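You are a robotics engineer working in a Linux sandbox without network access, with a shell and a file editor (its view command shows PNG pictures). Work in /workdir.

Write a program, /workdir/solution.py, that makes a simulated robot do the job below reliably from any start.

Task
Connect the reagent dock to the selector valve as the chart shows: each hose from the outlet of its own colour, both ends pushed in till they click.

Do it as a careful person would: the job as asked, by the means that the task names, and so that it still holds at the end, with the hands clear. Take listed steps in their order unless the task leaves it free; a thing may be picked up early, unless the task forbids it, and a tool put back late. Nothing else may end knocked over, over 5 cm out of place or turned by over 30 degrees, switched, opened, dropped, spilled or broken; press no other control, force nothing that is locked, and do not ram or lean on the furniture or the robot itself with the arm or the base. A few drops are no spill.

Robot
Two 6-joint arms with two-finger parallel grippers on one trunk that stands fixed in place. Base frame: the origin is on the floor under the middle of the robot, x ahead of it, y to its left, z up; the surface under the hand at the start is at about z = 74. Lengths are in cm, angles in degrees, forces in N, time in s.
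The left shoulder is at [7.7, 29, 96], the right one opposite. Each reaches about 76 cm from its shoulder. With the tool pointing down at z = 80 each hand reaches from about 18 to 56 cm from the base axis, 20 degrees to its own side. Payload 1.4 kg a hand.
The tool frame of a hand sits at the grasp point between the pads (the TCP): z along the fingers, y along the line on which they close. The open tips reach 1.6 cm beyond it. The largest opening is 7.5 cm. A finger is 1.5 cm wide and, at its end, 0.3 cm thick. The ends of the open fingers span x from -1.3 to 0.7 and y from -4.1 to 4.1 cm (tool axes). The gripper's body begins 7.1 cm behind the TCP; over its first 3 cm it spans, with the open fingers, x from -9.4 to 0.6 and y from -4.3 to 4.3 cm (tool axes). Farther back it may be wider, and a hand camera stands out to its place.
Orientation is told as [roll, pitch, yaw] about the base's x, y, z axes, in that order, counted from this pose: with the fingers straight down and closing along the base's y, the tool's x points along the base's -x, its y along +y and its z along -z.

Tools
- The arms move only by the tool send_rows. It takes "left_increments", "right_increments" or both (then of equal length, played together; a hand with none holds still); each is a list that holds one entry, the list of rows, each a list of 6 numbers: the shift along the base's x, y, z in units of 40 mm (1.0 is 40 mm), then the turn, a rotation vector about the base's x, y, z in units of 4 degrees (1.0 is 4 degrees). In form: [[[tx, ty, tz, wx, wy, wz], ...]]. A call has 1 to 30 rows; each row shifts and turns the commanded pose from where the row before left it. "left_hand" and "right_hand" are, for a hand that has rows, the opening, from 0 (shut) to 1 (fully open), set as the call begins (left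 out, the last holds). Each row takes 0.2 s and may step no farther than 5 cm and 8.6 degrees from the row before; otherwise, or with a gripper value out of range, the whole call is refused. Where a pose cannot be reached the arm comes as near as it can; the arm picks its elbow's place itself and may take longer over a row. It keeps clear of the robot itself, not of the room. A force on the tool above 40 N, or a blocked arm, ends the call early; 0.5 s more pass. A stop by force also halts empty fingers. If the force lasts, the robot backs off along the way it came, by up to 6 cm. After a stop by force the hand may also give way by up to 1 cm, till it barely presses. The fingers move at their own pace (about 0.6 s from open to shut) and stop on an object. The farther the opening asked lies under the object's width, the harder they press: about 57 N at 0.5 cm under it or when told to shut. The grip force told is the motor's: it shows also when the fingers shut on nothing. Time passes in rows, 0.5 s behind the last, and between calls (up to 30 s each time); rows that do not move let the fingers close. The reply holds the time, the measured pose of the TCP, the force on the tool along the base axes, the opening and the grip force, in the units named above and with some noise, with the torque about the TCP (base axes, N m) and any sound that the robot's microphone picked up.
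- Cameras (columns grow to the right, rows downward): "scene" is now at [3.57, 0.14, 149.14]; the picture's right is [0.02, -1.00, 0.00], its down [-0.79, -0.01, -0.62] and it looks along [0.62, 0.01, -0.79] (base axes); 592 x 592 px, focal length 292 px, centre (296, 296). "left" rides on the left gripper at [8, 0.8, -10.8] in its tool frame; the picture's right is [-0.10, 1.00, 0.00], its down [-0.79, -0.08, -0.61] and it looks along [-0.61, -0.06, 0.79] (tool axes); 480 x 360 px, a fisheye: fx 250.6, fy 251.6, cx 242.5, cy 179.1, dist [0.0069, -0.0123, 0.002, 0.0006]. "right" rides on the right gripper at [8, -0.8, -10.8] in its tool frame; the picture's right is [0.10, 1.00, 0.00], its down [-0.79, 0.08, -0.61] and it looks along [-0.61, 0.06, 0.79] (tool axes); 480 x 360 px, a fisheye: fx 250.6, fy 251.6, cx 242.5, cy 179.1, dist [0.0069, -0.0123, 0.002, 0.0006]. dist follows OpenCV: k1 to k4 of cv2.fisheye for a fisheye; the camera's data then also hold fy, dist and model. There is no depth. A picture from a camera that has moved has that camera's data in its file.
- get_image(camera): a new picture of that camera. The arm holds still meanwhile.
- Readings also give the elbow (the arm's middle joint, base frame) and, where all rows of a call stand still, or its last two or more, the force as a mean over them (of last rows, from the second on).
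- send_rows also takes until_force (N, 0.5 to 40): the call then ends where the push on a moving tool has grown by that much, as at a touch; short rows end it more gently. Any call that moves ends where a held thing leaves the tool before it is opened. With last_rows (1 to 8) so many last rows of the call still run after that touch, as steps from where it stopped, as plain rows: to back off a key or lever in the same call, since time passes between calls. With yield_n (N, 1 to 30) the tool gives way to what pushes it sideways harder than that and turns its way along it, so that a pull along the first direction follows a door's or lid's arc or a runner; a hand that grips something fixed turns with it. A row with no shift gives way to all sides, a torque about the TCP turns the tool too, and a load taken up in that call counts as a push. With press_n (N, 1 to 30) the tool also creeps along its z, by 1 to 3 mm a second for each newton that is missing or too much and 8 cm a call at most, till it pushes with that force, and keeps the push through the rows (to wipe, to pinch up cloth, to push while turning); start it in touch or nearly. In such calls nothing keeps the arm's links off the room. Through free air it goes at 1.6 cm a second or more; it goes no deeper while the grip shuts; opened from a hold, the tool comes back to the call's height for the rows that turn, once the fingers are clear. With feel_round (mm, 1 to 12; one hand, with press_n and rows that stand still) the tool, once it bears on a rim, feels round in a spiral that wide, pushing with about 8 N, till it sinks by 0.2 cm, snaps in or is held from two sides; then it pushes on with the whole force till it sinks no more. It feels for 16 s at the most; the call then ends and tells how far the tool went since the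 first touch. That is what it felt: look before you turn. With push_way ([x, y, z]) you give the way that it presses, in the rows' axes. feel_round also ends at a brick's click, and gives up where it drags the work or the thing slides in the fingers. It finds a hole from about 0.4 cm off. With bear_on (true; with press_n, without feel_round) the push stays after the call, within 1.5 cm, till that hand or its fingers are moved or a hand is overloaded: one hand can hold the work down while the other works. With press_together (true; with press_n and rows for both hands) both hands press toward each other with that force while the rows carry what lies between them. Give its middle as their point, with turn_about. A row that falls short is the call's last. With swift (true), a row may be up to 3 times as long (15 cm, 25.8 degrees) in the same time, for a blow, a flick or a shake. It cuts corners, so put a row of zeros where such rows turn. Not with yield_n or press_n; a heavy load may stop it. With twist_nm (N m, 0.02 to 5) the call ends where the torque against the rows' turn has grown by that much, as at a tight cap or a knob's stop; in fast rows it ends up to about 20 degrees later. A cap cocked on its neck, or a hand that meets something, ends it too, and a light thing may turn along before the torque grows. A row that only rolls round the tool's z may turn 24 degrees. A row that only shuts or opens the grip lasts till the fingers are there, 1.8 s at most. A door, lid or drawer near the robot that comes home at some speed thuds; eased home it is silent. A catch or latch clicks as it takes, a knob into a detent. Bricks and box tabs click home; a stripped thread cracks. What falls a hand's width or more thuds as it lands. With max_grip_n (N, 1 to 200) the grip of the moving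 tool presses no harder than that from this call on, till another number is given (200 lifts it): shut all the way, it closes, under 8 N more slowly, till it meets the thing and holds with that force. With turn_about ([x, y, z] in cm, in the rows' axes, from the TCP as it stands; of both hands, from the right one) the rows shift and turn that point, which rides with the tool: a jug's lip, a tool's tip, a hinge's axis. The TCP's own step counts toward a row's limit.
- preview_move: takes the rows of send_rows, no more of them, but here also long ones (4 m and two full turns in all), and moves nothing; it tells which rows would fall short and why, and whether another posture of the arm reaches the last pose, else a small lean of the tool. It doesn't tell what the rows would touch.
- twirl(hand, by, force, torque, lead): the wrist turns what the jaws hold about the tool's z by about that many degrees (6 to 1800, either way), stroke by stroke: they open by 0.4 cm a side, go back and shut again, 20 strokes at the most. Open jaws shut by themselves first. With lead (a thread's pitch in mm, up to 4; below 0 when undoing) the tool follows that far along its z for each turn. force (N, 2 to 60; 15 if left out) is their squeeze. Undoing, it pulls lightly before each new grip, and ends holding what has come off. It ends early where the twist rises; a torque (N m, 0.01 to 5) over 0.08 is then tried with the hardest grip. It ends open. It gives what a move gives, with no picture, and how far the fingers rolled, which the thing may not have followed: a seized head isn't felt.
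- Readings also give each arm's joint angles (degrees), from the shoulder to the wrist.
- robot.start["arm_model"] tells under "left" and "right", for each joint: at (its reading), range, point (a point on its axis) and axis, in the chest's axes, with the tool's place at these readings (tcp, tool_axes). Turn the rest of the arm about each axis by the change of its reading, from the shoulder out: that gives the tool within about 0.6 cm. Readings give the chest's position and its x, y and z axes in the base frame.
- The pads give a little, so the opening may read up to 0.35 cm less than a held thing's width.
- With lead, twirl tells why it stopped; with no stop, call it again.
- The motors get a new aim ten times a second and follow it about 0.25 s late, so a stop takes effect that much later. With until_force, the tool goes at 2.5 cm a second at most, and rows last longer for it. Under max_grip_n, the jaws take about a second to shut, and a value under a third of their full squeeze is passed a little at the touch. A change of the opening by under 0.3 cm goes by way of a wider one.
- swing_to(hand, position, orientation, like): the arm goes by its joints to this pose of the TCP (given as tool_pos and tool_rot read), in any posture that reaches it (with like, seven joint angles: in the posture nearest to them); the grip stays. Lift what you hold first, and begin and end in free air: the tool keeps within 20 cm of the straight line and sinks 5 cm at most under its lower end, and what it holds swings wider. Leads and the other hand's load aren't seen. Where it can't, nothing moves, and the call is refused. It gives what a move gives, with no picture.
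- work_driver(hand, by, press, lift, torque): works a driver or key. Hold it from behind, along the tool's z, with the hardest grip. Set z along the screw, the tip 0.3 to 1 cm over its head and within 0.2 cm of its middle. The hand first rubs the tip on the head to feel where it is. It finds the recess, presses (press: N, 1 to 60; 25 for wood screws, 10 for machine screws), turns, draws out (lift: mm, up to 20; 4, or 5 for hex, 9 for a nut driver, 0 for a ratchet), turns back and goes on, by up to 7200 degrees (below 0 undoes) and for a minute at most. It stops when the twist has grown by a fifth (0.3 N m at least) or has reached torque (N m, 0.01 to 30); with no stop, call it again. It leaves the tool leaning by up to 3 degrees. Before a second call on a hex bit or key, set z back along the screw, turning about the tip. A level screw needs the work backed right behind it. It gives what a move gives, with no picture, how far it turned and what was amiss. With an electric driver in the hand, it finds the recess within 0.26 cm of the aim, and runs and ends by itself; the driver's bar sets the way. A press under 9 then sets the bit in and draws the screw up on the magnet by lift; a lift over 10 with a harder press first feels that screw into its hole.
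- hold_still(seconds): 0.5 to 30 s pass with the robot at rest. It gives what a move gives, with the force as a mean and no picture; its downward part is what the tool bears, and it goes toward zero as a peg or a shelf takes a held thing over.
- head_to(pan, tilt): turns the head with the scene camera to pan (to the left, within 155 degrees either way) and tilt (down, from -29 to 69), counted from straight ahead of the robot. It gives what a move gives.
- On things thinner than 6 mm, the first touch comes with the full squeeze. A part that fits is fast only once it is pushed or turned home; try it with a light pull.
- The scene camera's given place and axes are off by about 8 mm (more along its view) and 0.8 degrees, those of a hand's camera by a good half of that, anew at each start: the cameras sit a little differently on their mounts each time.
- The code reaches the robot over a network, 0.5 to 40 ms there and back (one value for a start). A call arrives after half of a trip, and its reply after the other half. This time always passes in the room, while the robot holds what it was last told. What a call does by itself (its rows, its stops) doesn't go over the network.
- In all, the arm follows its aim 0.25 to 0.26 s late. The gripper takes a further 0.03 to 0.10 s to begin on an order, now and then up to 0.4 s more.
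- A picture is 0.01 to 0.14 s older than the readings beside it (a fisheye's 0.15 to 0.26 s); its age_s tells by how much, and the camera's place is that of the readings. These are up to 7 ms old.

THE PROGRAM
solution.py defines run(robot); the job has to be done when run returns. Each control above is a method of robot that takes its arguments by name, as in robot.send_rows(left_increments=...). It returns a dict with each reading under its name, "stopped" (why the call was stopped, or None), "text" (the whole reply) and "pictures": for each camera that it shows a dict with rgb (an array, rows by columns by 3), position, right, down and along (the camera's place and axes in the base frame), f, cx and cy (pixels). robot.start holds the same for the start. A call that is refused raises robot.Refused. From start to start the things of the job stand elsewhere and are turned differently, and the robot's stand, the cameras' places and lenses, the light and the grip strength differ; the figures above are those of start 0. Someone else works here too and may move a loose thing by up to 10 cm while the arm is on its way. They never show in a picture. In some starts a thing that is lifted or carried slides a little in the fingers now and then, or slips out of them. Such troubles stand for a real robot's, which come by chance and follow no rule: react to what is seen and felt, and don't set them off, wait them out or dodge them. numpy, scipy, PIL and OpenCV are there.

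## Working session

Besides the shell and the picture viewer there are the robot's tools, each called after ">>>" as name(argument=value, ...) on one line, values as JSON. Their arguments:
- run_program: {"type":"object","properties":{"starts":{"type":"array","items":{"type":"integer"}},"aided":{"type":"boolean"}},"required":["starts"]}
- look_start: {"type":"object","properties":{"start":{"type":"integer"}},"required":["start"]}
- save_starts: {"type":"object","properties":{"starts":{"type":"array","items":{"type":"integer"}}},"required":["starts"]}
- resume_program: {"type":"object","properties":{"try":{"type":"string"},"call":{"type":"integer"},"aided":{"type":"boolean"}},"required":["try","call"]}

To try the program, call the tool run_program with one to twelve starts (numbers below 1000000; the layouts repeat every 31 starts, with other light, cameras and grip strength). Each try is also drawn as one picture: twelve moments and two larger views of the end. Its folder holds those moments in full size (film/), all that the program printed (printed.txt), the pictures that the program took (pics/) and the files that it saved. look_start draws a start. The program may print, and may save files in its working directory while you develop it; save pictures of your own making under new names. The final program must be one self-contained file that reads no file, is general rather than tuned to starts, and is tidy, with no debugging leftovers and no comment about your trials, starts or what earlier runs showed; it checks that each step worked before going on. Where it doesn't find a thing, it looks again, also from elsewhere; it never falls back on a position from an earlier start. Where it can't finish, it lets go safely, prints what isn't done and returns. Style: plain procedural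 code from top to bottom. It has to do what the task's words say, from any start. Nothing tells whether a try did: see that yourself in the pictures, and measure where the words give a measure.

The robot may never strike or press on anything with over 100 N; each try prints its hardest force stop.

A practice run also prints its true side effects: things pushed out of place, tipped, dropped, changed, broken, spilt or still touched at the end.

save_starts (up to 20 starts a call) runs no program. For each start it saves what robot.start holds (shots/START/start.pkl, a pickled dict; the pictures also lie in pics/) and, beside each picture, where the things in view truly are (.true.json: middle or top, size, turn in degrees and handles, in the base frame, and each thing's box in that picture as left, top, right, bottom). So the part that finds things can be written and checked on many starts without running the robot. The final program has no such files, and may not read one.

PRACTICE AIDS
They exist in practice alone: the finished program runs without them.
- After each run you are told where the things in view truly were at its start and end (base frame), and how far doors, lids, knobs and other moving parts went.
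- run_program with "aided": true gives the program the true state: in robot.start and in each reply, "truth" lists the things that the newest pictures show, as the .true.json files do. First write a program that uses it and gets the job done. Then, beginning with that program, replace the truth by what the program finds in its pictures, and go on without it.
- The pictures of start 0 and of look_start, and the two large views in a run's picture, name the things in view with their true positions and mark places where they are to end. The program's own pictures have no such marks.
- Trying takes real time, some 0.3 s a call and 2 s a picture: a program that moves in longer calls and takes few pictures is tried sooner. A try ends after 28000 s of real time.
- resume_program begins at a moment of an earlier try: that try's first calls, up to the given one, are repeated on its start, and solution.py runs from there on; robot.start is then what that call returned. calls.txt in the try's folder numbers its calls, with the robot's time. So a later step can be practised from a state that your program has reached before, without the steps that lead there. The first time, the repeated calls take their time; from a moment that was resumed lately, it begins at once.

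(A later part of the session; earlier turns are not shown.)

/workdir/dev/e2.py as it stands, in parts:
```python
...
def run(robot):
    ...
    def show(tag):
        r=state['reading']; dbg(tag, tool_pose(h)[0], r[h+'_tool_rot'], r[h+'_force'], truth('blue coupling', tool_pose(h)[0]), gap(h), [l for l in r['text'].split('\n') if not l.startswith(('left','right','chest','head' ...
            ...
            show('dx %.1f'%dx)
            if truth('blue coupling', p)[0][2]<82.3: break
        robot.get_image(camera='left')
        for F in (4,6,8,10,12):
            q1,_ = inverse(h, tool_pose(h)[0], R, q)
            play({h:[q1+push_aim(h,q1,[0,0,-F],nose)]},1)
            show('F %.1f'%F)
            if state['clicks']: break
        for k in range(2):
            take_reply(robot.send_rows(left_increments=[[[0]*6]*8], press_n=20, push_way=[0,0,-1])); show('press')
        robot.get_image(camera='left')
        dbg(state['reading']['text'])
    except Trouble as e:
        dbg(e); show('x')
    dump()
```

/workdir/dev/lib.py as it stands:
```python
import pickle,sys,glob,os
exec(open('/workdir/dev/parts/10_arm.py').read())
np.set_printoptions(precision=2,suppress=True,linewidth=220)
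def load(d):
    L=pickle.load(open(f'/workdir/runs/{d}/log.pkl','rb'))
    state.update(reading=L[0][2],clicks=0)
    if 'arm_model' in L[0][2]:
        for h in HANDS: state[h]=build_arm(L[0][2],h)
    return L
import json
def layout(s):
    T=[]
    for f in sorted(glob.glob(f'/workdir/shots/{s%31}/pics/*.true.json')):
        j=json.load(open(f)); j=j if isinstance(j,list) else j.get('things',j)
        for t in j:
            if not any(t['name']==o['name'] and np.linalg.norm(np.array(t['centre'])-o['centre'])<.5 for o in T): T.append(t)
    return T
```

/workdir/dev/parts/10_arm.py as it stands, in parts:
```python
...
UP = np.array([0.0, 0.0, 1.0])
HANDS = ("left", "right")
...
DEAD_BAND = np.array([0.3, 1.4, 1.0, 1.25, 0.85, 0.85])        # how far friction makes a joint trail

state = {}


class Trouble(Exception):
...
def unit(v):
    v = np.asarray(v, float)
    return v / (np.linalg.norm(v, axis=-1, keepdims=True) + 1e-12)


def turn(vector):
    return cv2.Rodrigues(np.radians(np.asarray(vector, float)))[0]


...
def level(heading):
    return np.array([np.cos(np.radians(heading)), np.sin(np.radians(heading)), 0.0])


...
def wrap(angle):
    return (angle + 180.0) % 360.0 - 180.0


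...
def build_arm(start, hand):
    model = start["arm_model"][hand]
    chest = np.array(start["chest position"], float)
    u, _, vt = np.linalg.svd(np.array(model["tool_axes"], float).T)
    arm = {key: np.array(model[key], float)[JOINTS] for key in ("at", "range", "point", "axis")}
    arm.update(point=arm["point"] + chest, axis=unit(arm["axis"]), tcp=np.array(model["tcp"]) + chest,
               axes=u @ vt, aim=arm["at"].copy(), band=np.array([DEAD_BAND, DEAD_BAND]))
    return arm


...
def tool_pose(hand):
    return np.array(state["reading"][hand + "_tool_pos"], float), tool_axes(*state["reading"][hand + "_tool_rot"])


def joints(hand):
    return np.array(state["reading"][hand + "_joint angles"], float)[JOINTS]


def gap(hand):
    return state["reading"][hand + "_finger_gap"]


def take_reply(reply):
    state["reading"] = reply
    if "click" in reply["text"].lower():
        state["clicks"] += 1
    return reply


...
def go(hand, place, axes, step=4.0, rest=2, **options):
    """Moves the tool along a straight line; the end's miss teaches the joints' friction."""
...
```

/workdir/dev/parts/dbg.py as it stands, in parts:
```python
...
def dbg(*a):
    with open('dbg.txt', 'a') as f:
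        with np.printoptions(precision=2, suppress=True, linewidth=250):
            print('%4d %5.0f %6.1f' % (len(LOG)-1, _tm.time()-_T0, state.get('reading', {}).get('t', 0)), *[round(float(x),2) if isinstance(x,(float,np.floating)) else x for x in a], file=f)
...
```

View /workdir/v/a.png

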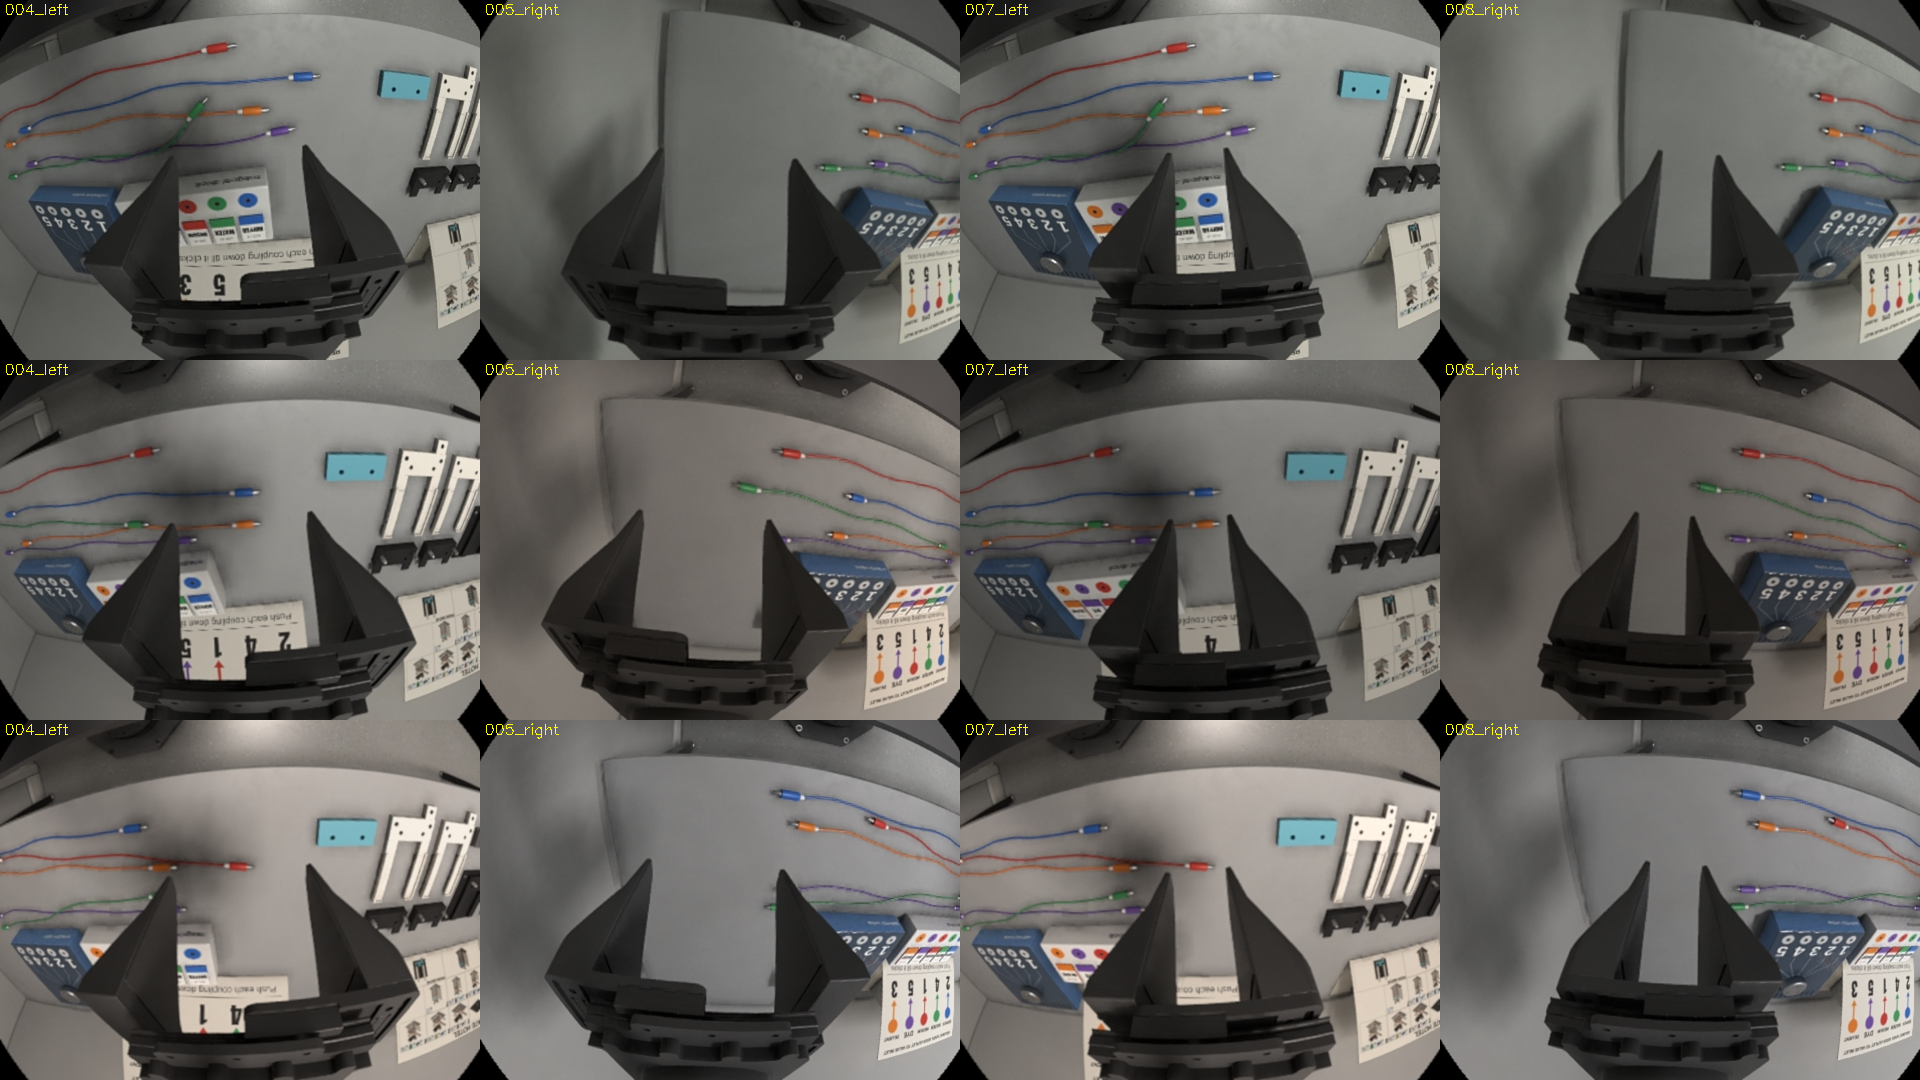

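```bash
cd /workdir; cat > dev/parts/20_see.py <<'E'

# ---------------------------------------------------------------- pictures

def camera_axes(picture):
    return np.array([picture["right"], picture["down"], picture["along"]], float)


def to_pixels(picture, points):
    seen = (np.asarray(points, float) - picture["position"]) @ camera_axes(picture).T
    x, y, z = seen[..., 0], seen[..., 1], seen[..., 2]
    if picture.get("model") == "fisheye":
        off = np.maximum(np.hypot(x, y), 1e-9)
        angle = np.arctan2(off, z)
        scale = angle * np.polyval([*picture["dist"][::-1], 1.0], angle ** 2) / off
    else:
        scale = 1.0 / np.maximum(z, 1e-3)
    return np.stack([picture["cx"] + picture["f"] * scale * x,
                     picture["cy"] + picture.get("fy", picture["f"]) * scale * y], -1)


def to_rays(picture, pixels):
    flat = (np.asarray(pixels, float) - [picture["cx"], picture["cy"]]) / [picture["f"], picture.get("fy", picture["f"])]
    off = np.maximum(np.linalg.norm(flat, axis=-1, keepdims=True), 1e-9)
    angle = np.arctan(off)
    if picture.get("model") == "fisheye":
        for _ in range(6):
            angle = off / np.polyval([*picture["dist"][::-1], 1.0], angle ** 2)
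    return np.concatenate([np.sin(angle) * flat / off, np.cos(angle)], -1) @ camera_axes(picture)


def sample(image, pixels):
    return map_coordinates(image, [pixels[..., 1], pixels[..., 0]], order=1, cval=np.nan)


def photo(camera):
    """A new picture with its brightness and the share of each hose colour in every pixel."""
    return develop(state["robot"].get_image(camera=camera)["pictures"][camera])


def develop(raw):
    picture = dict(raw, position=np.array(raw["position"], float))
    rgb = raw["rgb"].astype(np.float32) + 4.0
    grey = rgb.mean(2)
    lit = (grey > np.percentile(grey, 35)) & (grey < 245) & (np.ptp(rgb, axis=2) < 0.3 * grey)
    rgb /= np.median(rgb[lit] / grey[lit, None], 0)
    red, green, blue = cv2.split(rgb)
    grey = rgb.mean(2)
    usual = np.median(grey[lit])
    across, along = (green - blue) / np.sqrt(3.0), (2.0 * red - green - blue) / 3.0
    hue = np.degrees(np.arctan2(cv2.GaussianBlur(across, (0, 0), 0.8), cv2.GaussianBlur(along, (0, 0), 0.8)))
    vivid = np.hypot(across, along) / (grey + 0.08 * usual)
    picture.update(grey=grey / usual, red=red / usual, share={})
    for colour, (its_hue, tolerance, its_vividness) in COLOURS.items():
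        match = np.exp(-(wrap(hue - its_hue) / tolerance) ** 4)
        picture["share"][colour] = (np.minimum(vivid / its_vividness, 1.0) * match).astype(np.float32)
    picture["coloured"] = np.max(list(picture["share"].values()), 0)
    return picture


def top_view(picture, image, low, high, height, cell):
    """An image laid out on a level plane, and the places of its cells."""
    x, y = np.meshgrid(np.arange(low[0], high[0], cell), np.arange(low[1], high[1], cell), indexing="ij")
    places = np.stack([x, y, np.full_like(x, height)], -1)
    return np.nan_to_num(sample(image, to_pixels(picture, places))).astype(np.float32), places


def stencil(reach, cell):
    return np.mgrid[-round(reach / cell):round(reach / cell) + 1, -round(reach / cell):round(reach / cell) + 1] * cell


def mean_over(view, mask):
    return cv2.filter2D(view, -1, mask.astype(np.float32) / mask.sum(), borderType=cv2.BORDER_CONSTANT)


def circle(count):
    return np.array([level(angle) for angle in np.arange(count) * 360.0 / count])


# ---------------------------------------------------------------- the dock, the valve and the chart

def ring_image(picture, name):
    """An image in which the rings round this device's ports are bright."""
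    if name == "dock":
        return picture["coloured"]
    return np.minimum(picture["red"] * (1.0 - picture["coloured"]), 1.3) / 1.3


def ports_of(device):
    """The five ports, from left to right."""
    return device["middle"] + np.arange(-2, 3)[:, None] * device["pitch"] * level(device["facing"] - 90.0)


def find_device(picture, name):
    """Finds a row of five rings in the scene picture."""
    device, cell = dict(DEVICES[name], name=name), 0.2
    view, places = top_view(picture, ring_image(picture, name), (35, -55), (75, 60), TOP, cell)
    off = np.hypot(*stencil(3.0, cell)) / device["radius"]
    outside = (off > 1.25) & (off < 1.55)
    rings = mean_over(view, (off > 0.4) & (off < 0.8)) - mean_over(view, outside)
    if name == "valve":
        blue, _ = top_view(picture, picture["share"]["blue"] + picture["grey"] * 0, (35, -55), (75, 60), TOP, cell)
        hole = mean_over(view, (off > 0.4) & (off < 0.8)) - mean_over(view, off < 0.2)
        rings = (rings + 0.5 * np.minimum(hole, 0.1)) * (mean_over(blue, outside) > 0.05)
    best = (0.0, None, None)
    for facing in np.arange(-24.0, 24.5, 1.0):
        steps = (ports_of(dict(device, middle=np.zeros(3), facing=facing))[:, :2] / cell).round().astype(int)
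        each = np.array([np.roll(rings, -step, (0, 1)) for step in steps])
        score = 0.5 * (each.mean(0) + each.min(0))
        if score.max() > best[0]:
            best = (score.max(), places.reshape(-1, 3)[score.argmax()], facing)
    if best[0] < 0.12:
        return None
    return dict(device, middle=best[1], facing=best[2], score=best[0])


def outlet_colours(picture, dock):
    """Which of the dock's ports has which colour."""
    rings = to_pixels(picture, ports_of(dock)[:, None] + 0.6 * dock["radius"] * circle(12))
    match = np.array([sample(picture["share"][colour], rings).mean(1) for colour in COLOURS])
    colours, ports = linear_sum_assignment(-match)
    if match[colours, ports].min() < 0.3:
        return None
    return dict(zip(COLOURS, ports.tolist()))
E
cat > dev/parts/05_const.py <<'E'
E
python3 - <<'E'
p='/workdir/dev/parts/10_arm.py'
s=open(p).read()
s=s.replace("\nstate = {}\n","""
TABLE = 74.0
TOP = 80.2                                                    # the top of the dock and of the valve
COLOURS = {"blue": (220, 22, 0.45), "green": (136, 35, 0.32), "red": (1, 11, 0.55),    # hue, its tolerance,
           "purple": (262, 22, 0.28), "orange": (24, 11, 0.5)}                         # vividness
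DEVICES = {"dock": dict(pitch=5.3, radius=1.58, front=2.8, depth=13.5, width=28.0),
           "valve": dict(pitch=4.3, radius=1.32, front=2.8, depth=28.0, width=23.0)}

state = {}
""")
open(p,'w').write(s)
p='/workdir/dev/lib.py'
s=open(p).read()
s=s.replace("exec(open('/workdir/dev/parts/10_arm.py').read())","for _f in sorted(glob.glob('/workdir/dev/parts/[0-9]*.py')): exec(compile(open(_f).read(),_f,'exec'))")
open(p,'w').write(s)
E
rm dev/parts/05_const.py
cat > dev/t5.py <<'E'
import sys,time; sys.path.insert(0,'dev')
from lib import *
for s in (1,2,4,6,7,8,9,11,12,13,16,18):
    L=load(f'016_start{s}')
    c=develop([r for n,k,r in L if k.get('camera')=='scene'][0]['pictures']['scene'])
    t0=time.time(); d=find_device(c,'dock'); v=find_device(c,'valve')
    T=[t for t in layout(s) if t['name']=='reagent dock'][0]
    true=np.array(T['centre'])-3.95*level(T['yaw']+90)
    print(s,(d['middle']-true)[:2],d['facing']-T['yaw']-90,round(d['score'],2),list(outlet_colours(c,d).values()),v and (v['middle']-d['middle'],v['facing'],round(v['score'],2)),round(time.time()-t0,1))
E
python3 dev/t5.py
```

```text
1 [ 1.54 -0.19] 0.0 0.93 [0, 1, 2, 3, 4] (array([ -0.2, -31.2,   0. ]), np.float64(4.0), np.float32(0.8)) 0.2
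2 [-0.07  1.69] 2.0 0.96 [0, 1, 2, 3, 4] (array([  2.8, -30.4,   0. ]), np.float64(0.0), np.float32(0.82)) 0.2
4 [0.84 0.28] 0.0 0.89 [0, 1, 2, 3, 4] (array([  0.2, -27.6,   0. ]), np.float64(-6.0), np.float32(0.75)) 0.2
6 [-1.37 -1.01] 2.0 0.91 [0, 1, 2, 3, 4] (array([ -1., -30.,   0.]), np.float64(1.0), np.float32(0.79)) 0.2
7 [0.44 0.68] 0.0 0.92 [0, 1, 2, 3, 4] (array([  1.4, -29.8,   0. ]), np.float64(-6.0), np.float32(0.79)) 0.1
8 [ 0.73 -0.26] -1.0 0.91 [0, 1, 2, 3, 4] (array([ -2., -29.,   0.]), np.float64(-1.0), np.float32(0.77)) 0.2
9 [1.35 0.93] 1.0 0.92 [0, 1, 2, 3, 4] (array([  2. , -31.4,   0. ]), np.float64(-4.0), np.float32(0.75)) 0.2
11 [-0.55  1.14] 0.0 0.82 [0, 1, 2, 3, 4] (array([  1. , -29.8,   0. ]), np.float64(-11.0), np.float32(0.66)) 0.2
12 [-0.55  0.26] -1.0 0.89 [0, 1, 2, 3, 4] (array([ -0.4, -28.8,   0. ]), np.float64(-1.0), np.float32(0.73)) 0.2
13 [-0.85 -0.1 ] 0.0 0.91 [0, 1, 2, 3, 4] (array([  1.8, -28.8,   0. ]), np.float64(-3.0), np.float32(0.75)) 0.2
16 [ 0.95 -0.64] -2.0 0.9 [0, 1, 2, 3, 4] (array([  3., -31.,   0.]), np.float64(-1.0), np.float32(0.76)) 0.2
18 [-0.07  1.14] -1.0 0.88 [0, 1, 2, 3, 4] (array([  0.2, -29.2,   0. ]), np.float64(-9.0), np.float32(0.74)) 0.1
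```

```bash
cd /workdir; cat >> dev/parts/20_see.py <<'E'


def digit_shapes():
    """The digits 1 to 5, drawn in strokes."""
    strokes = [[(5, 6), (11, 2), (11, 26)],
               [(4, 8), (5, 3), (10, 2), (15, 4), (15, 10), (4, 23), (4, 26), (16, 26)],
               [(4, 6), (6, 2), (13, 2), (15, 6), (14, 11), (9, 13), (14, 15), (16, 20), (14, 26), (6, 26), (4, 21)],
               [(13, 26), (13, 2), (11, 2), (3, 20), (17, 20)],
               [(15, 2), (5, 2), (4, 14), (10, 10), (15, 13), (16, 20), (13, 26), (6, 26), (4, 21)]]
    return [cv2.polylines(np.zeros((36, 28), np.float32), [np.array(s) + 4], False, 1.0, 4) for s in strokes]


def read_chart(picture, dock):
    """Follows each colour's arrow on the chart and reads the digit that it points at."""
    rows, columns = np.indices(picture["grey"].shape)
    behind = dock["middle"] + (dock["depth"] - dock["front"]) * level(dock["facing"])
    beyond = rows < to_pixels(picture, behind)[1] - 5
    on_paper = cv2.dilate(picture["grey"], np.ones((15, 15))) > 1.15
    discs = []
    for colour in COLOURS:
        share = picture["share"][colour] * beyond * on_paper * (np.abs(columns - to_pixels(picture, behind)[0]) < 110)
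        blurred = cv2.GaussianBlur(share, (0, 0), 3.0)
        row, column = np.unravel_index(blurred.argmax(), blurred.shape)
        if blurred.max() < 0.4:
            return None
        discs.append([column, row])
    discs = np.array(discs, float)
    ends = discs[np.argsort(discs[:, 0])[[0, -1]]]
    across = (ends[1] - ends[0]) / 4.0
    pitch = np.linalg.norm(across)
    ink = 1.0 - picture["grey"] / cv2.dilate(picture["grey"], np.ones((9, 9)))
    match = []
    for colour, disc in zip(COLOURS, discs):
        offset = np.stack([columns, rows], -1) - disc
        near = np.linalg.norm(offset, axis=-1) / pitch
        share = picture["share"][colour]
        disc = disc + np.average(offset[near < 0.45], 0, share[near < 0.45])
        arrow = (near > 0.5) & (near < 1.2) & (offset[..., 1] > 1.5 * np.abs(offset[..., 0]))
        down = unit(np.average(np.stack([columns, rows], -1)[arrow], 0, share[arrow] ** 2 + 1e-9) - disc)
        scores = []
        for height in np.arange(0.44, 0.75, 0.04):
            v, u = np.mgrid[0.85 / height * 28:2.0 / height * 28, -22:23] / 28.0
            patch = sample(ink, disc + 0.62 * u[..., None] * across + height * pitch * v[..., None] * down)
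            patch = np.nan_to_num(patch).astype(np.float32)
            scores.append([cv2.matchTemplate(patch, cv2.GaussianBlur(shape, (0, 0), 1.8), cv2.TM_CCOEFF_NORMED).max()
                           for shape in digit_shapes()])
            if abs(height-.6)<.01: state.setdefault('dbg',[]).append(patch)
        match.append(np.max(scores, 0))
    match = np.array(match)
    state['m']=match
    colours, digits = linear_sum_assignment(-match)
    if match[colours, digits].min() < 0.6:
        return None
    return dict(zip(COLOURS, digits.tolist()))
E
cat > dev/t6.py <<'E'
import sys,time; sys.path.insert(0,'dev')
from lib import *
ims=[]
for d in sorted(glob.glob('runs/016_*'))+['runs/010_start0','runs/010_start3','runs/010_start5']:
    L=load(d[5:])
    c=develop([r for n,k,r in L if k.get('camera')=='scene'][0]['pictures']['scene'])
    dk=find_device(c,'dock'); state['dbg']=[]
    r=read_chart(c,dk); m=state['m']; t=[1,3,0,4,2]
    own=m[range(5),t].copy(); m[range(5),t]=0
    print(d,r and list(r.values()),own,own-m.max(1)); ims.append(np.hstack(state['dbg']))
while len(ims)%3: ims.append(0*ims[0])
cv2.imwrite('v/a.png',cv2.resize(np.vstack([np.hstack(ims[i:i+3]) for i in range(0,len(ims),3)])*300,None,fx=2,fy=2))
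E
python3 dev/t6.py
```

```text
runs/016_start1 [1, 3, 0, 4, 2] [0.9  0.9  0.91 0.89 0.9 ] [0.13 0.14 0.17 0.1  0.1 ]
runs/016_start11 [1, 3, 0, 4, 2] [0.93 0.95 0.96 0.92 0.93] [0.14 0.15 0.19 0.08 0.12]
runs/016_start12 [1, 3, 0, 4, 2] [0.93 0.94 0.95 0.92 0.95] [0.15 0.15 0.18 0.08 0.13]
runs/016_start13 [1, 3, 0, 4, 2] [0.92 0.95 0.96 0.92 0.91] [0.13 0.15 0.2  0.08 0.09]
runs/016_start16 [1, 3, 0, 4, 2] [0.93 0.94 0.95 0.9  0.93] [0.16 0.15 0.19 0.07 0.11]
runs/016_start18 [1, 3, 0, 4, 2] [0.93 0.94 0.95 0.9  0.93] [0.14 0.16 0.18 0.1  0.11]
runs/016_start2 [1, 3, 0, 4, 2] [0.88 0.89 0.91 0.88 0.88] [0.13 0.14 0.19 0.1  0.09]
runs/016_start4 [1, 3, 0, 4, 2] [0.93 0.95 0.95 0.93 0.94] [0.14 0.16 0.18 0.1  0.13]
runs/016_start6 [1, 3, 0, 4, 2] [0.9  0.93 0.92 0.9  0.91] [0.13 0.18 0.19 0.1  0.12]
runs/016_start7 [1, 3, 0, 4, 2] [0.92 0.93 0.95 0.89 0.91] [0.13 0.16 0.19 0.07 0.09]
runs/016_start8 [1, 3, 0, 4, 2] [0.93 0.92 0.95 0.9  0.9 ] [0.15 0.11 0.21 0.11 0.1 ]
runs/016_start9 [1, 3, 0, 4, 2] [0.92 0.92 0.94 0.9  0.92] [0.12 0.16 0.2  0.1  0.11]
runs/010_start0 [1, 3, 0, 4, 2] [0.87 0.91 0.92 0.88 0.88] [0.11 0.17 0.2  0.08 0.1 ]
runs/010_start3 [1, 3, 0, 4, 2] [0.86 0.89 0.91 0.86 0.89] [0.12 0.15 0.2  0.07 0.11]
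runs/010_start5 [1, 3, 0, 4, 2] [0.93 0.95 0.96 0.9  0.92] [0.15 0.15 0.21 0.09 0.11][ WARN:0@8.045] global loadsave.cpp:1063 imwrite_ Unsupported depth image for selected encoder is fallbacked to CV_8U.
```

View /workdir/v/a.png

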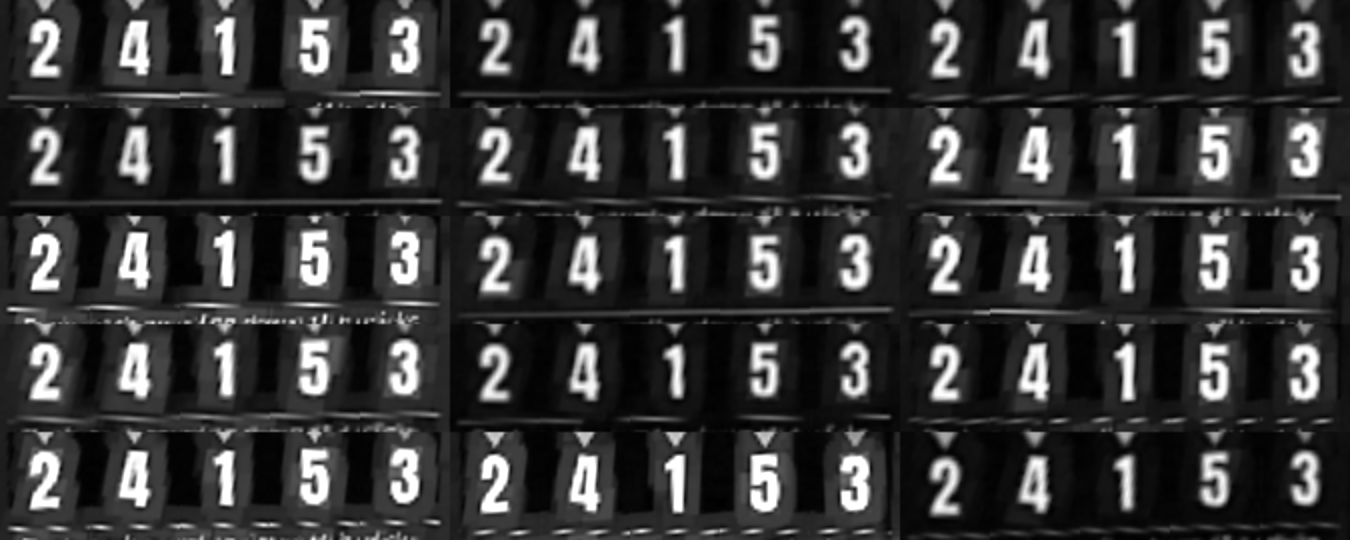

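```bash
cd /workdir; python3 - <<'E'
s=open('/workdir/dev/e2.py').read()
s=s.replace("""        for k in range(2):
            take_reply(robot.send_rows(left_increments=[[[0]*6]*8], press_n=20, push_way=[0,0,-1])); show('press')
""","""        take_reply(robot.send_rows(left_increments=[[[0]*6]*6], press_n=16, push_way=[0,0,-1])); show('press')
        take_reply(robot.send_rows(left_increments=[[[0]*6]*2])); show('rest')
        take_reply(robot.send_rows(left_increments=[[[0,0,.02,0,0,0]]*2])); show('up')
        take_reply(robot.send_rows(left_increments=[[[0]*6]*2])); show('rest')
        take_reply(robot.send_rows(left_increments=[[[0]*6]*3], left_hand=0.38)); show('open')
        state[h]['aim']=joints(h)
        P,A=tool_pose(h)
        go(h,P-6*A[:,2],A); show('back'); dbg(P-6*A[:,2])
""").replace("        dbg(state['reading']['text'])\n","")
open('/workdir/dev/e5.py','w').write(s)
E
cat dev/parts/10_arm.py dev/parts/dbg.py dev/e5.py > solution.py
```

```text
(no output)
```

>>> resume_program(try="runs/012_start0", call=23, aided=true)

```text
start 0: the program ran to its end; ended at 36 s after 7 calls; force stops 0; side effects: none; picture: runs/017_start0/film.png
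truly, at the start (base frame, cm): blue hose middle [32.1, -3.8, 74.4]; blue coupling middle [29.7, 22.5, 74.7], turned -12.0 degrees; blue coupling middle [34.5, -30.3, 74.6], turned -11.0 degrees; green hose middle [45.4, -6.1, 74.3]; green coupling middle [42.5, 20.5, 74.7], turned 2.0 degrees; green coupling middle [48.5, -32.6, 74.6], turned -5.0 degrees; red hose middle [32.3, 6.8, 74.3]; red coupling middle [32.2, 33.8, 74.7], turned 10.0 degrees; red coupling middle [29.7, -20.0, 74.6], turned 1.0 degrees; purple hose middle [45.0, 3.2, 74.3]; purple coupling middle [45.2, 30.5, 74.7], turned 0.0 degrees; purple coupling middle [44.0, -23.9, 74.6], turned -2.0 degrees; orange hose middle [40.0, 11.6, 74.3]; orange coupling middle [39.5, 38.9, 74.7], turned 2.0 degrees; orange coupling middle [41.0, -15.6, 74.6], turned 2.0 degrees; reagent dock middle [59.0, 19.1, 77.3], turned -88.0 degrees
truly, at the end (base frame, cm): blue hose middle [48.2, 10.5, 79.0]; blue coupling middle [54.5, 29.4, 81.4], turned 161.0 degrees; blue coupling middle [37.1, -13.0, 74.6], turned 163.0 degrees; green hose middle [45.4, -6.1, 74.3]; green coupling middle [42.5, 20.5, 74.7], turned 2.0 degrees; green coupling middle [48.5, -32.6, 74.6], turned -5.0 degrees; red hose middle [32.3, 6.8, 74.3]; red coupling middle [32.2, 33.8, 74.7], turned 11.0 degrees; red coupling middle [29.7, -20.0, 74.6], turned 1.0 degrees; purple hose middle [45.0, 3.2, 74.3]; purple coupling middle [45.2, 30.5, 74.7], turned 1.0 degrees; purple coupling middle [44.0, -23.9, 74.6], turned -2.0 degrees; orange hose middle [40.0, 11.6, 74.3]; orange coupling middle [39.6, 38.9, 74.7], turned 3.0 degrees; orange coupling middle [41.0, -15.6, 74.6], turned 2.0 degrees; reagent dock middle [59.0, 19.1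, 77.3], turned -88.0 degrees
```

```bash
cd /workdir; d=$(ls -d runs/* | tail -1); tail -n +16 $d/dbg.txt
```

```text
  23     3   28.4 F 12.0 [52.91 29.23 83.3 ] [0.0, -61.5, 1.6] [4.0, 0.5, 11.1] ([54.6, 29.4, 81.9], 161.0, 2) 1.18 []
  24     8   30.2 press [52.88 29.22 82.64] [-0.1, -62.2, 1.7] [-5.4, 0.9, 20.3] ([54.5, 29.4, 81.4], 161.0, 2) 1.19 ['heard: snap']
  25    10   31.1 rest [52.88 29.23 82.64] [-0.1, -62.3, 1.7] [-5.1, -0.5, 20.3] ([54.5, 29.4, 81.4], 161.0, 2) 1.19 []
  26    12   32.0 up [52.88 29.21 82.67] [-0.1, -62.3, 1.7] [-4.0, 0.9, 18.9] ([54.5, 29.4, 81.4], 161.0, 2) 1.19 []
  27    14   32.9 rest [52.87 29.21 82.67] [-0.1, -62.3, 1.7] [-3.8, -0.1, 18.8] ([54.5, 29.4, 81.4], 161.0, 2) 1.19 []
  28    17   34.2 open [52.7  29.28 82.29] [-0.2, -61.7, 1.8] [-2.6, -0.1, 14.9] ([54.5, 29.4, 81.4], 161.0, 1) 2.86 []
  29    21   35.6 back [40.4  29.2  76.66] [1.0, -42.4, 1.1] [4.1, 1.9, -8.8] ([54.5, 29.4, 81.4], 161.0, 1) 2.86 []
  29    21   35.6 [47.42 29.13 85.13]
```

```bash
cd /workdir; python3 - <<'E'
p='/workdir/dev/parts/20_see.py'
s=open(p).read()
s=s.replace("            if abs(height-.6)<.01: state.setdefault('dbg',[]).append(patch)\n","").replace("    state['m']=match\n","")
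s=s.replace('picture["share"]["blue"] + picture["grey"] * 0','picture["share"]["blue"]')
s=s.replace('''    return develop(state["robot"].get_image(camera=camera)["pictures"][camera])
''','''    picture = develop(state["robot"].get_image(camera=camera)["pictures"][camera])
    if camera in HANDS:
        picture["position"] += tool_pose(camera)[1] @ state[camera]["camera_shift"]
    return picture
''')
s=s.replace('''def circle(count):
    return np.array([level(angle) for angle in np.arange(count) * 360.0 / count])
''','''def circle(count):
    return np.array([level(angle) for angle in np.arange(count) * 360.0 / count])


def fit_outline(image, outline, start, spread, reaches, contrast):
    """Fits a pose to the edges at which the image falls off across an outline.

    outline(pose) gives the outline's pixels and, for each, a pixel a little farther out.
    Returns the pose and which of the outline's points found an edge where it puts them.
    """
    pose = np.array(start, float)
    for reach in reaches:
        pixels, normals = outline(pose)
        steps = np.arange(-reach - 1.0, reach + 1.01, 0.25)
        values = sample(image, pixels[:, None] + normals[:, None] * steps[:, None])
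        fall = np.nan_to_num(values[:, :-8] - values[:, 8:]) * np.isfinite(values).all(1)[:, None]
        peak, height = fall.argmax(1), fall.max(1)
        seen = (height > contrast) & (peak > 0) & (peak < fall.shape[1] - 1)
        weight = np.maximum(fall - 0.6 * height[:, None], 0) * (np.abs(np.arange(fall.shape[1]) - peak[:, None]) < 8)
        edges = pixels + normals * (weight @ steps[4:-4] / (weight.sum(1) + 1e-9))[:, None]

        def misses(trial):
            return np.r_[((outline(trial)[0] - edges) * normals).sum(1) * seen / (0.2 * reach), (trial - start) / spread]
        pose = least_squares(misses, pose, loss="cauchy", x_scale=spread, max_nfev=25).x
    return pose, seen & (np.abs(((outline(pose)[0] - edges) * normals).sum(1)) < 1.0)
''')
s+='''

def locate_ports(picture, device):
    """Where a hand's camera sees the five ports, and how it sees the device turned. None if unsure."""
    image = ring_image(picture, device["name"])
    soft = np.pad(cv2.GaussianBlur(image, (0, 0), 0.8), 200)
    eye, ahead = picture["position"], level(device["facing"])
    expected = ports_of(device)
    shifts = np.mgrid[-60:61:2, -44:45:1].reshape(2, -1).T
    best = (0.0, None)
    for roll in np.arange(-6.0, 6.1, 1.5):
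        for nearer in np.arange(-2.4, 2.5, 0.8):
            ports = eye + (expected - eye - nearer * unit(device["middle"] - eye)) @ turn(roll * ahead).T
            rims = [np.clip(to_pixels(picture, ports[:, None] + scale * device["radius"] * circle(8)), -100, 550)
                    for scale in (0.7, 1.4)]
            inner, outer = [(rim.round().astype(int) + 200)[None] + shifts[:, None, None] for rim in rims]
            inner, outer = [soft[np.minimum(r[..., 1], len(soft) - 1), r[..., 0]].mean(2) for r in (inner, outer)]
            score = np.minimum(inner - outer, 0.45).mean(1)
            if score.max() > best[0]:
                best = (score.max(), to_pixels(picture, ports) + shifts[score.argmax()])
    if best[0] < 0.12:
        return None

    def placed(pose, points):
        return eye + (points - eye) @ turn(pose[3:6]).T + pose[:3]

    def outline(pose):
        centres, outward = np.repeat(expected, 36, 0), np.tile(circle(36), (5, 1))
        rim = centres + device["radius"] * outward
        pixels = to_pixels(picture, placed(pose, rim))
        along = unit(to_pixels(picture, placed(pose, rim + 0.01 * np.cross(UP, outward))) - pixels)
        normals = along[:, ::-1] * [-1.0, 1.0]
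        return pixels + pose[6] * normals, normals

    spread = np.array([1.5, 1.5, 1.5, 4.0, 4.0, 4.0, 0.5])
    rough = least_squares(lambda pose: np.r_[(to_pixels(picture, placed(pose, expected)) - best[1]).ravel(),
                                             pose / spread], np.zeros(7)).x
    pose, agree = fit_outline(image, outline, rough, spread, (5.0, 3.0, 2.0, 2.0), 0.08)
    state['fit'] = (best[0], agree.reshape(5, -1).mean(1), pose, outline(pose)[0], agree)  # DBG
    if (agree.reshape(5, -1).mean(1) > 0.3).sum() < 4:
        return None
    return placed(pose, expected), turn(pose[3:6])


# ---------------------------------------------------------------- the couplings

def box_corners(device, margin=0.0):
    ahead, across = level(device["facing"]), level(device["facing"] - 90.0)
    return np.array([device["middle"] * [1, 1, 0] + a * ahead + b * across + z * UP
                     for a in (-device["front"] - margin, device["depth"] - device["front"] + margin)
                     for b in (-device["width"] / 2 - margin, device["width"] / 2 + margin)
                     for z in (TABLE, TOP + margin)])


def without_devices(picture, image, devices):
    image = image.copy()
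    for device in devices:
        hull = cv2.convexHull(to_pixels(picture, box_corners(device, 0.15)).round().astype(np.int32))
        cv2.fillConvexPoly(image, hull, 0.0)
    return image


def find_couplings(picture, share, low, high, height=TABLE + RADIUS, cell=0.2):
    """The two likeliest lying couplings in an image of their colour's share: middle and heading of each."""
    view, places = top_view(picture, share, low, high, height, cell)
    grey, _ = top_view(picture, picture["grey"] * (1.0 - picture["coloured"]), low, high, height, cell)
    x, y = stencil(2.6, cell)
    headings = np.arange(0.0, 180.0, 7.5)
    scores = []
    for heading in headings:
        cos, sin, _ = level(heading)
        along, across = np.abs(x * cos + y * sin), np.abs(y * cos - x * sin)
        scores.append(mean_over(view, (along < 1.4) & (across < 0.6))
                      - 0.6 * mean_over(view, (along < 1.4) & (across > 0.9) & (across < 1.4))
                      - 0.4 * mean_over(view, (along > 1.7) & (along < 2.2) & (across < 0.7)))
    score, turned = np.max(scores, 0), np.argmax(scores, 0)
    found = []
    while len(found) < 3 and score.max() > 0.33:
        cell_at = np.unravel_index(score.argmax(), score.shape)
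        middle, heading = places[cell_at], headings[turned[cell_at]]
        along, across = (places - middle) @ level(heading), np.abs((places - middle) @ level(heading + 90.0))
        hose = (np.abs(along) > 2.2) & (np.abs(along) < 5.0) & (across < 0.35 * np.abs(along) - 0.3)
        collar = (np.abs(np.abs(along) - 1.85) < 0.25) & (across < 0.4)
        backward = (view * np.sign(along))[hose].sum() * cell ** 2 + (grey * np.sign(along))[collar].mean()
        found.append(dict(middle=middle, heading=wrap(heading + 180.0 * (backward > 0)), score=score.max(), sure=backward))
        score[(np.abs(along) < 3.0) & (across < 1.2)] = 0.0
    return found


def fit_coupling(picture, colour, middle, heading):
    """Refines a lying coupling's place from the outline of its coloured body. None if that does not fit."""
    eye = picture["position"]

    def outline(pose):
        centre, axis = middle + pose[:3], level(heading + pose[3])
        side = unit(np.cross(axis, eye - centre))
        top = np.cross(side, axis)
        steps, spans = np.linspace(-1.1, 1.1, 9)[:, None], np.linspace(-0.4, 0.4, 7)[:, None]
        points, outward = [], []
        for sign in (-1.0, 1.0):
            end = centre + sign * BODY / 2 * axis
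            arc = -np.sign(sign * axis @ (eye - end)) * np.sqrt(RADIUS ** 2 - spans ** 2) * top
            points += [centre + steps * axis + sign * RADIUS * side, end + spans * side + arc]
            outward += [sign * side] * len(steps) + [sign * axis] * len(spans)
        pixels = to_pixels(picture, np.vstack(points))
        return pixels, unit(to_pixels(picture, np.vstack(points) + 0.01 * np.array(outward)) - pixels)

    pose, agree = fit_outline(picture["share"][colour], outline, np.zeros(4), np.array([1.0, 1.0, 1.0, 10.0]),
                              (6.0, 4.0, 2.5), 0.12)
    state['fit'] = (0, agree.mean(), pose, outline(pose)[0], agree)  # DBG
    if agree.mean() < 0.5:
        return None
    return dict(middle=middle + pose[:3], heading=wrap(heading + pose[3]))


def fingertip_ray(picture, point):
    """The ray to the end of the dark finger that should end at this point."""
    column, row = to_pixels(picture, point).round().astype(int)
    window = cv2.resize(picture["grey"][row - 16:row + 30, column - 22:column + 23], None, fx=4, fy=4)
    finger, ground = np.percentile(window[120:], 5), np.median(window[:120])
    _, labels = cv2.connectedComponents(cv2.morphologyEx((window < 0.55 * finger + 0.45 * ground).astype(np.uint8),
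                                                         cv2.MORPH_OPEN, np.ones((7, 7))))
    rows, columns = np.nonzero(labels == np.bincount(labels[-20:].ravel(), minlength=2)[1:].argmax() + 1)
    if not len(rows) or rows.min() == 0:
        return None
    end = np.array([columns[rows < rows.min() + 10].mean(), rows.min()])
    return to_rays(picture, (end + 0.5) / 4.0 - 0.5 + [column - 22, row - 16])


def camera_shift(hand):
    """How far the hand's camera sits off its told place, from where it sees the open fingers' ends."""
    picture = photo(hand)
    place, axes = tool_pose(hand)
    ends = [place + axes @ (FINGERTIP + [0.0, side * (gap(hand) / 2 + 0.1), 0.0]) for side in (-1, 1)]
    rays = [fingertip_ray(picture, end) for end in ends]
    if any(ray is None for ray in rays):
        return None
    crossing = [np.eye(3) - np.outer(ray, ray) for ray in rays]
    eye = np.linalg.solve(sum(crossing), sum(c @ end for c, end in zip(crossing, ends)))
    shift = axes.T @ (eye - picture["position"])
    return shift if np.linalg.norm(shift) < 1.5 else None
'''
open(p,'w').write(s)
p='/workdir/dev/parts/10_arm.py'
s=open(p).read()
s=s.replace("\nstate = {}\n","""RADIUS, BODY, NOSE = 0.7, 3.0, 1.2                            # a coupling's coloured body and its metal nose
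FINGERTIP = np.array([0.7, 0.0, 1.6])                         # the fingers' corner that the camera sees (tool axes)

state = {}
""").replace("band=np.array([DEAD_BAND, DEAD_BAND]))","band=np.array([DEAD_BAND, DEAD_BAND]), camera_shift=np.zeros(3))")
open(p,'w').write(s)
E
cat >> dev/lib.py <<'E'
class Fake:
    def __init__(s,pic): s.pic=pic
    def get_image(s,camera): return {'pictures':{camera:s.pic}}
def pics(L):
    for i,(n,k,r) in enumerate(L):
        if 'left_tool_pos' in r: state['reading']=r
        if n=='get_image':
            state['robot']=Fake(r['pictures'][k['camera']]); yield i,k['camera']
def draw(p,sc=2,g=.7):
    a=cv2.resize((255*(p['rgb'][...,::-1]/255.)**g).astype(np.uint8),None,fx=sc,fy=sc,interpolation=cv2.INTER_CUBIC)
    if 'fit' in state:
        for q,k in zip(*state['fit'][3:]): cv2.circle(a,tuple(int(v) for v in (q+.5)*sc),1,(0,255,255) if k else (0,0,255),-1)
    return a
def sheet(ims,cols,f='/workdir/v/a.png'):
    ims=list(ims)
    while len(ims)%cols: ims.append(0*ims[0])
    cv2.imwrite(f,np.vstack([np.hstack(ims[i:i+cols]) for i in range(0,len(ims),cols)]))
E
cat > dev/t7.py <<'E'
import sys,time; sys.path.insert(0,'dev')
from lib import *
for s in (1,2,4,6,7,8,9,11,12,13,16,18):
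    L=load(f'016_start{s}'); out=[]
    for i,cam in pics(L):
        if cam=='scene':
            p=photo(cam); devs=[find_device(p,n) for n in DEVICES]; E=[]; t0=time.time()
            for col in COLOURS:
                F=find_couplings(p,without_devices(p,p['share'][col],devs),(15,-55),(70,65))
                T=[t for t in layout(s) if t['name']==col+' coupling']
                if len(F)!=2: print('   count',col,F)
                for f in F:
                    t=min(T,key=lambda t:np.linalg.norm(t['centre']-f['middle']))
                    E.append([*(f['middle']-t['centre'])[:2],wrap(f['heading']-t['yaw']-90*(1 if (t['centre'][1]>5)==(abs(t['yaw'])<90) else -1)),f['score'],abs(f['sure'])])
            E=np.array(E); print(s,E.min(0),E.max(0),round(time.time()-t0,1))
        else: out.append(camera_shift(cam))
    print('      ',*out)
E
python3 dev/t7.py
```

```text
   count blue [{'middle': array([ 39. , -20.4,  74.7]), 'heading': np.float64(-90.0), 'score': np.float32(0.8024081), 'sure': np.float64(1.438146002602104)}, {'middle': array([38.6, 33.8, 74.7]), 'heading': np.float64(90.0), 'score': np.float32(0.7849702), 'sure': np.float64(-0.8828007303985458)}, {'middle': array([ 38.4, -16.2,  74.7]), 'heading': np.float64(90.0), 'score': np.float32(0.34007162), 'sure': np.float64(-1.9573760291437312)}]
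   count red [{'middle': array([ 33.2, -22.2,  74.7]), 'heading': np.float64(-90.0), 'score': np.float32(0.87526435), 'sure': np.float64(1.4253509457582247)}, {'middle': array([29.4, 31.8, 74.7]), 'heading': np.float64(90.0), 'score': np.float32(0.86576134), 'sure': np.float64(-0.9226926772904465)}, {'middle': array([30.2, 20.2, 74.7]), 'heading': np.float64(-90.0), 'score': np.float32(0.34024596), 'sure': np.float64(0.009957386086983015)}]
1 [   1.4   -12.1  -180.      0.34    0.01] [  2.5    4.1  175.     0.9    1.96] 3.7
       [ 0.15 -0.44 -0.27] [-0.68  0.08  0.78] [-0.   -0.46  0.05] [-0.81  0.09  0.99]
   count blue [{'middle': array([ 31.6, -17.2,  74.7]), 'heading': np.float64(-90.0), 'score': np.float32(0.85236514), 'sure': np.float64(1.594672616445756)}, {'middle': array([31.4, 38. , 74.7]), 'heading': np.float64(97.5), 'score': np.float32(0.8037591), 'sure': np.float64(-0.913345765776255)}, {'middle': array([ 31.2, -13.2,  74.7]), 'heading': np.float64(90.0), 'score': np.float32(0.35536298), 'sure': np.float64(-2.124640577947721)}]
   count red [{'middle': array([ 27.6, -27. ,  74.7]), 'heading': np.float64(-90.0), 'score': np.float32(0.9038765), 'sure': np.float64(1.5479230604963592)}, {'middle': array([28.6, 28. , 74.7]), 'heading': np.float64(90.0), 'score': np.float32(0.8887431), 'sure': np.float64(-1.1253711446892163)}, {'middle': array([ 27.4, -23.2,  74.7]), 'heading': np.float64(90.0), 'score': np.float32(0.3488425), 'sure': np.float64(-2.921121294422854)}]
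   count purple [{'middle': array([ 43.2, -26.2,  74.7]), 'heading': np.float64(-90.0), 'score': np.float32(0.8184171), 'sure': np.float64(1.8674949566125834)}, {'middle': array([42. , 28.8, 74.7]), 'heading': np.float64(90.0), 'score': np.float32(0.76970243), 'sure': np.float64(-1.1768825509910854)}, {'middle': array([ 42.8, -22.4,  74.7]), 'heading': np.float64(90.0), 'score': np.float32(0.38194084), 'sure': np.float64(-2.4949396030772113)}]
   count orange [{'middle': array([ 34.8, -25.6,  74.7]), 'heading': np.float64(-90.0), 'score': np.float32(0.85213363), 'sure': np.float64(1.3298610172708047)}, {'middle': array([34.6, 29.6, 74.7]), 'heading': np.float64(90.0), 'score': np.float32(0.84337914), 'sure': np.float64(-1.1336669391684748)}, {'middle': array([ 34.4, -10. ,  74.7]), 'heading': np.float64(90.0), 'score': np.float32(0.33958098), 'sure': np.float64(-0.0625186622694405)}]
2 [  -0.6     0.6  -180.      0.34    0.06] [ 1.   16.3   7.5   0.9   2.92] 3.4
       None [-0.85  0.91  0.72] [ 0.3  -0.06  0.35] None
4 [ 0.8   0.3  -8.    0.71  0.57] [ 1.5   0.8  13.    0.85  1.26] 3.5
       [-0.23  0.21  0.45] None [-0.45  0.18  0.84] [-0.17 -0.29  0.66]
6 [ -1.5   -1.7  -10.     0.73   0.43] [-0.4  -1.3   5.5   0.89  1.42] 3.4
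       None [ 0.27 -0.13 -0.17] [ 0.37 -0.28  0.19] [ 0.12 -0.11  0.09]
7 [  0.1   -0.7  -12.     0.65   0.53] [0.7  1.3  5.5  0.85 1.27] 3.2
       [-0.36 -0.37  0.67] None [-0.54 -0.38  0.99] [-0.49  0.24  0.4 ]
8 [ 0.3  -0.3  -2.    0.63  0.28] [1.   0.   6.   0.88 1.14] 3.2
       [-0.08  0.23  1.08] [0.38 1.13 0.08] [-0.3   0.2   1.41] [0.25 1.11 0.36]
9 [ 1.4   0.7  -2.    0.71  0.76] [1.9  1.1  7.   0.9  1.33] 2.8
       None [ 0.22  0.04 -0.23] [-0.61 -0.    1.35] [0.01 0.06 0.15]
11 [ -0.3    0.8  -10.     0.56   0.1 ] [-0.    1.9   0.    0.81  1.07] 2.9
       [ 0.14 -0.58  0.63] [-0.54  0.21  1.1 ] [-0.02 -0.58  0.91] None
12 [-1.    0.2  -8.    0.54  0.53] [-0.    0.8  10.    0.82  1.11] 3.0
       [-0.38  0.09  1.05] [-0.33  0.52  0.18] [-0.51  0.07  1.26] [-0.53  0.52  0.53]
13 [-0.7  -0.5  -3.    0.53  0.12] [ -0.2    0.5  145.     0.85   1.14] 3.0
       [ 0.19 -0.38  0.74] [ 0.71  0.45 -0.83] [-0.03 -0.4   1.08] [ 0.57  0.44 -0.64]
16 [ -0.4   -1.   -10.     0.64   0.5 ] [ 1.4  -0.3   7.    0.86  1.05] 2.7
       [ 0.82  0.05 -1.25] [-0.39 -0.01  0.53] None [-0.46 -0.    0.67]
18 [-0.2   1.   -2.5   0.63  0.29] [0.3  1.3  2.   0.87 1.67] 2.7
       [ 0.19 -0.24  0.61] [0.05 0.24 0.03] [ 0.04 -0.25  0.8 ] [-0.07  0.22  0.27]
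```

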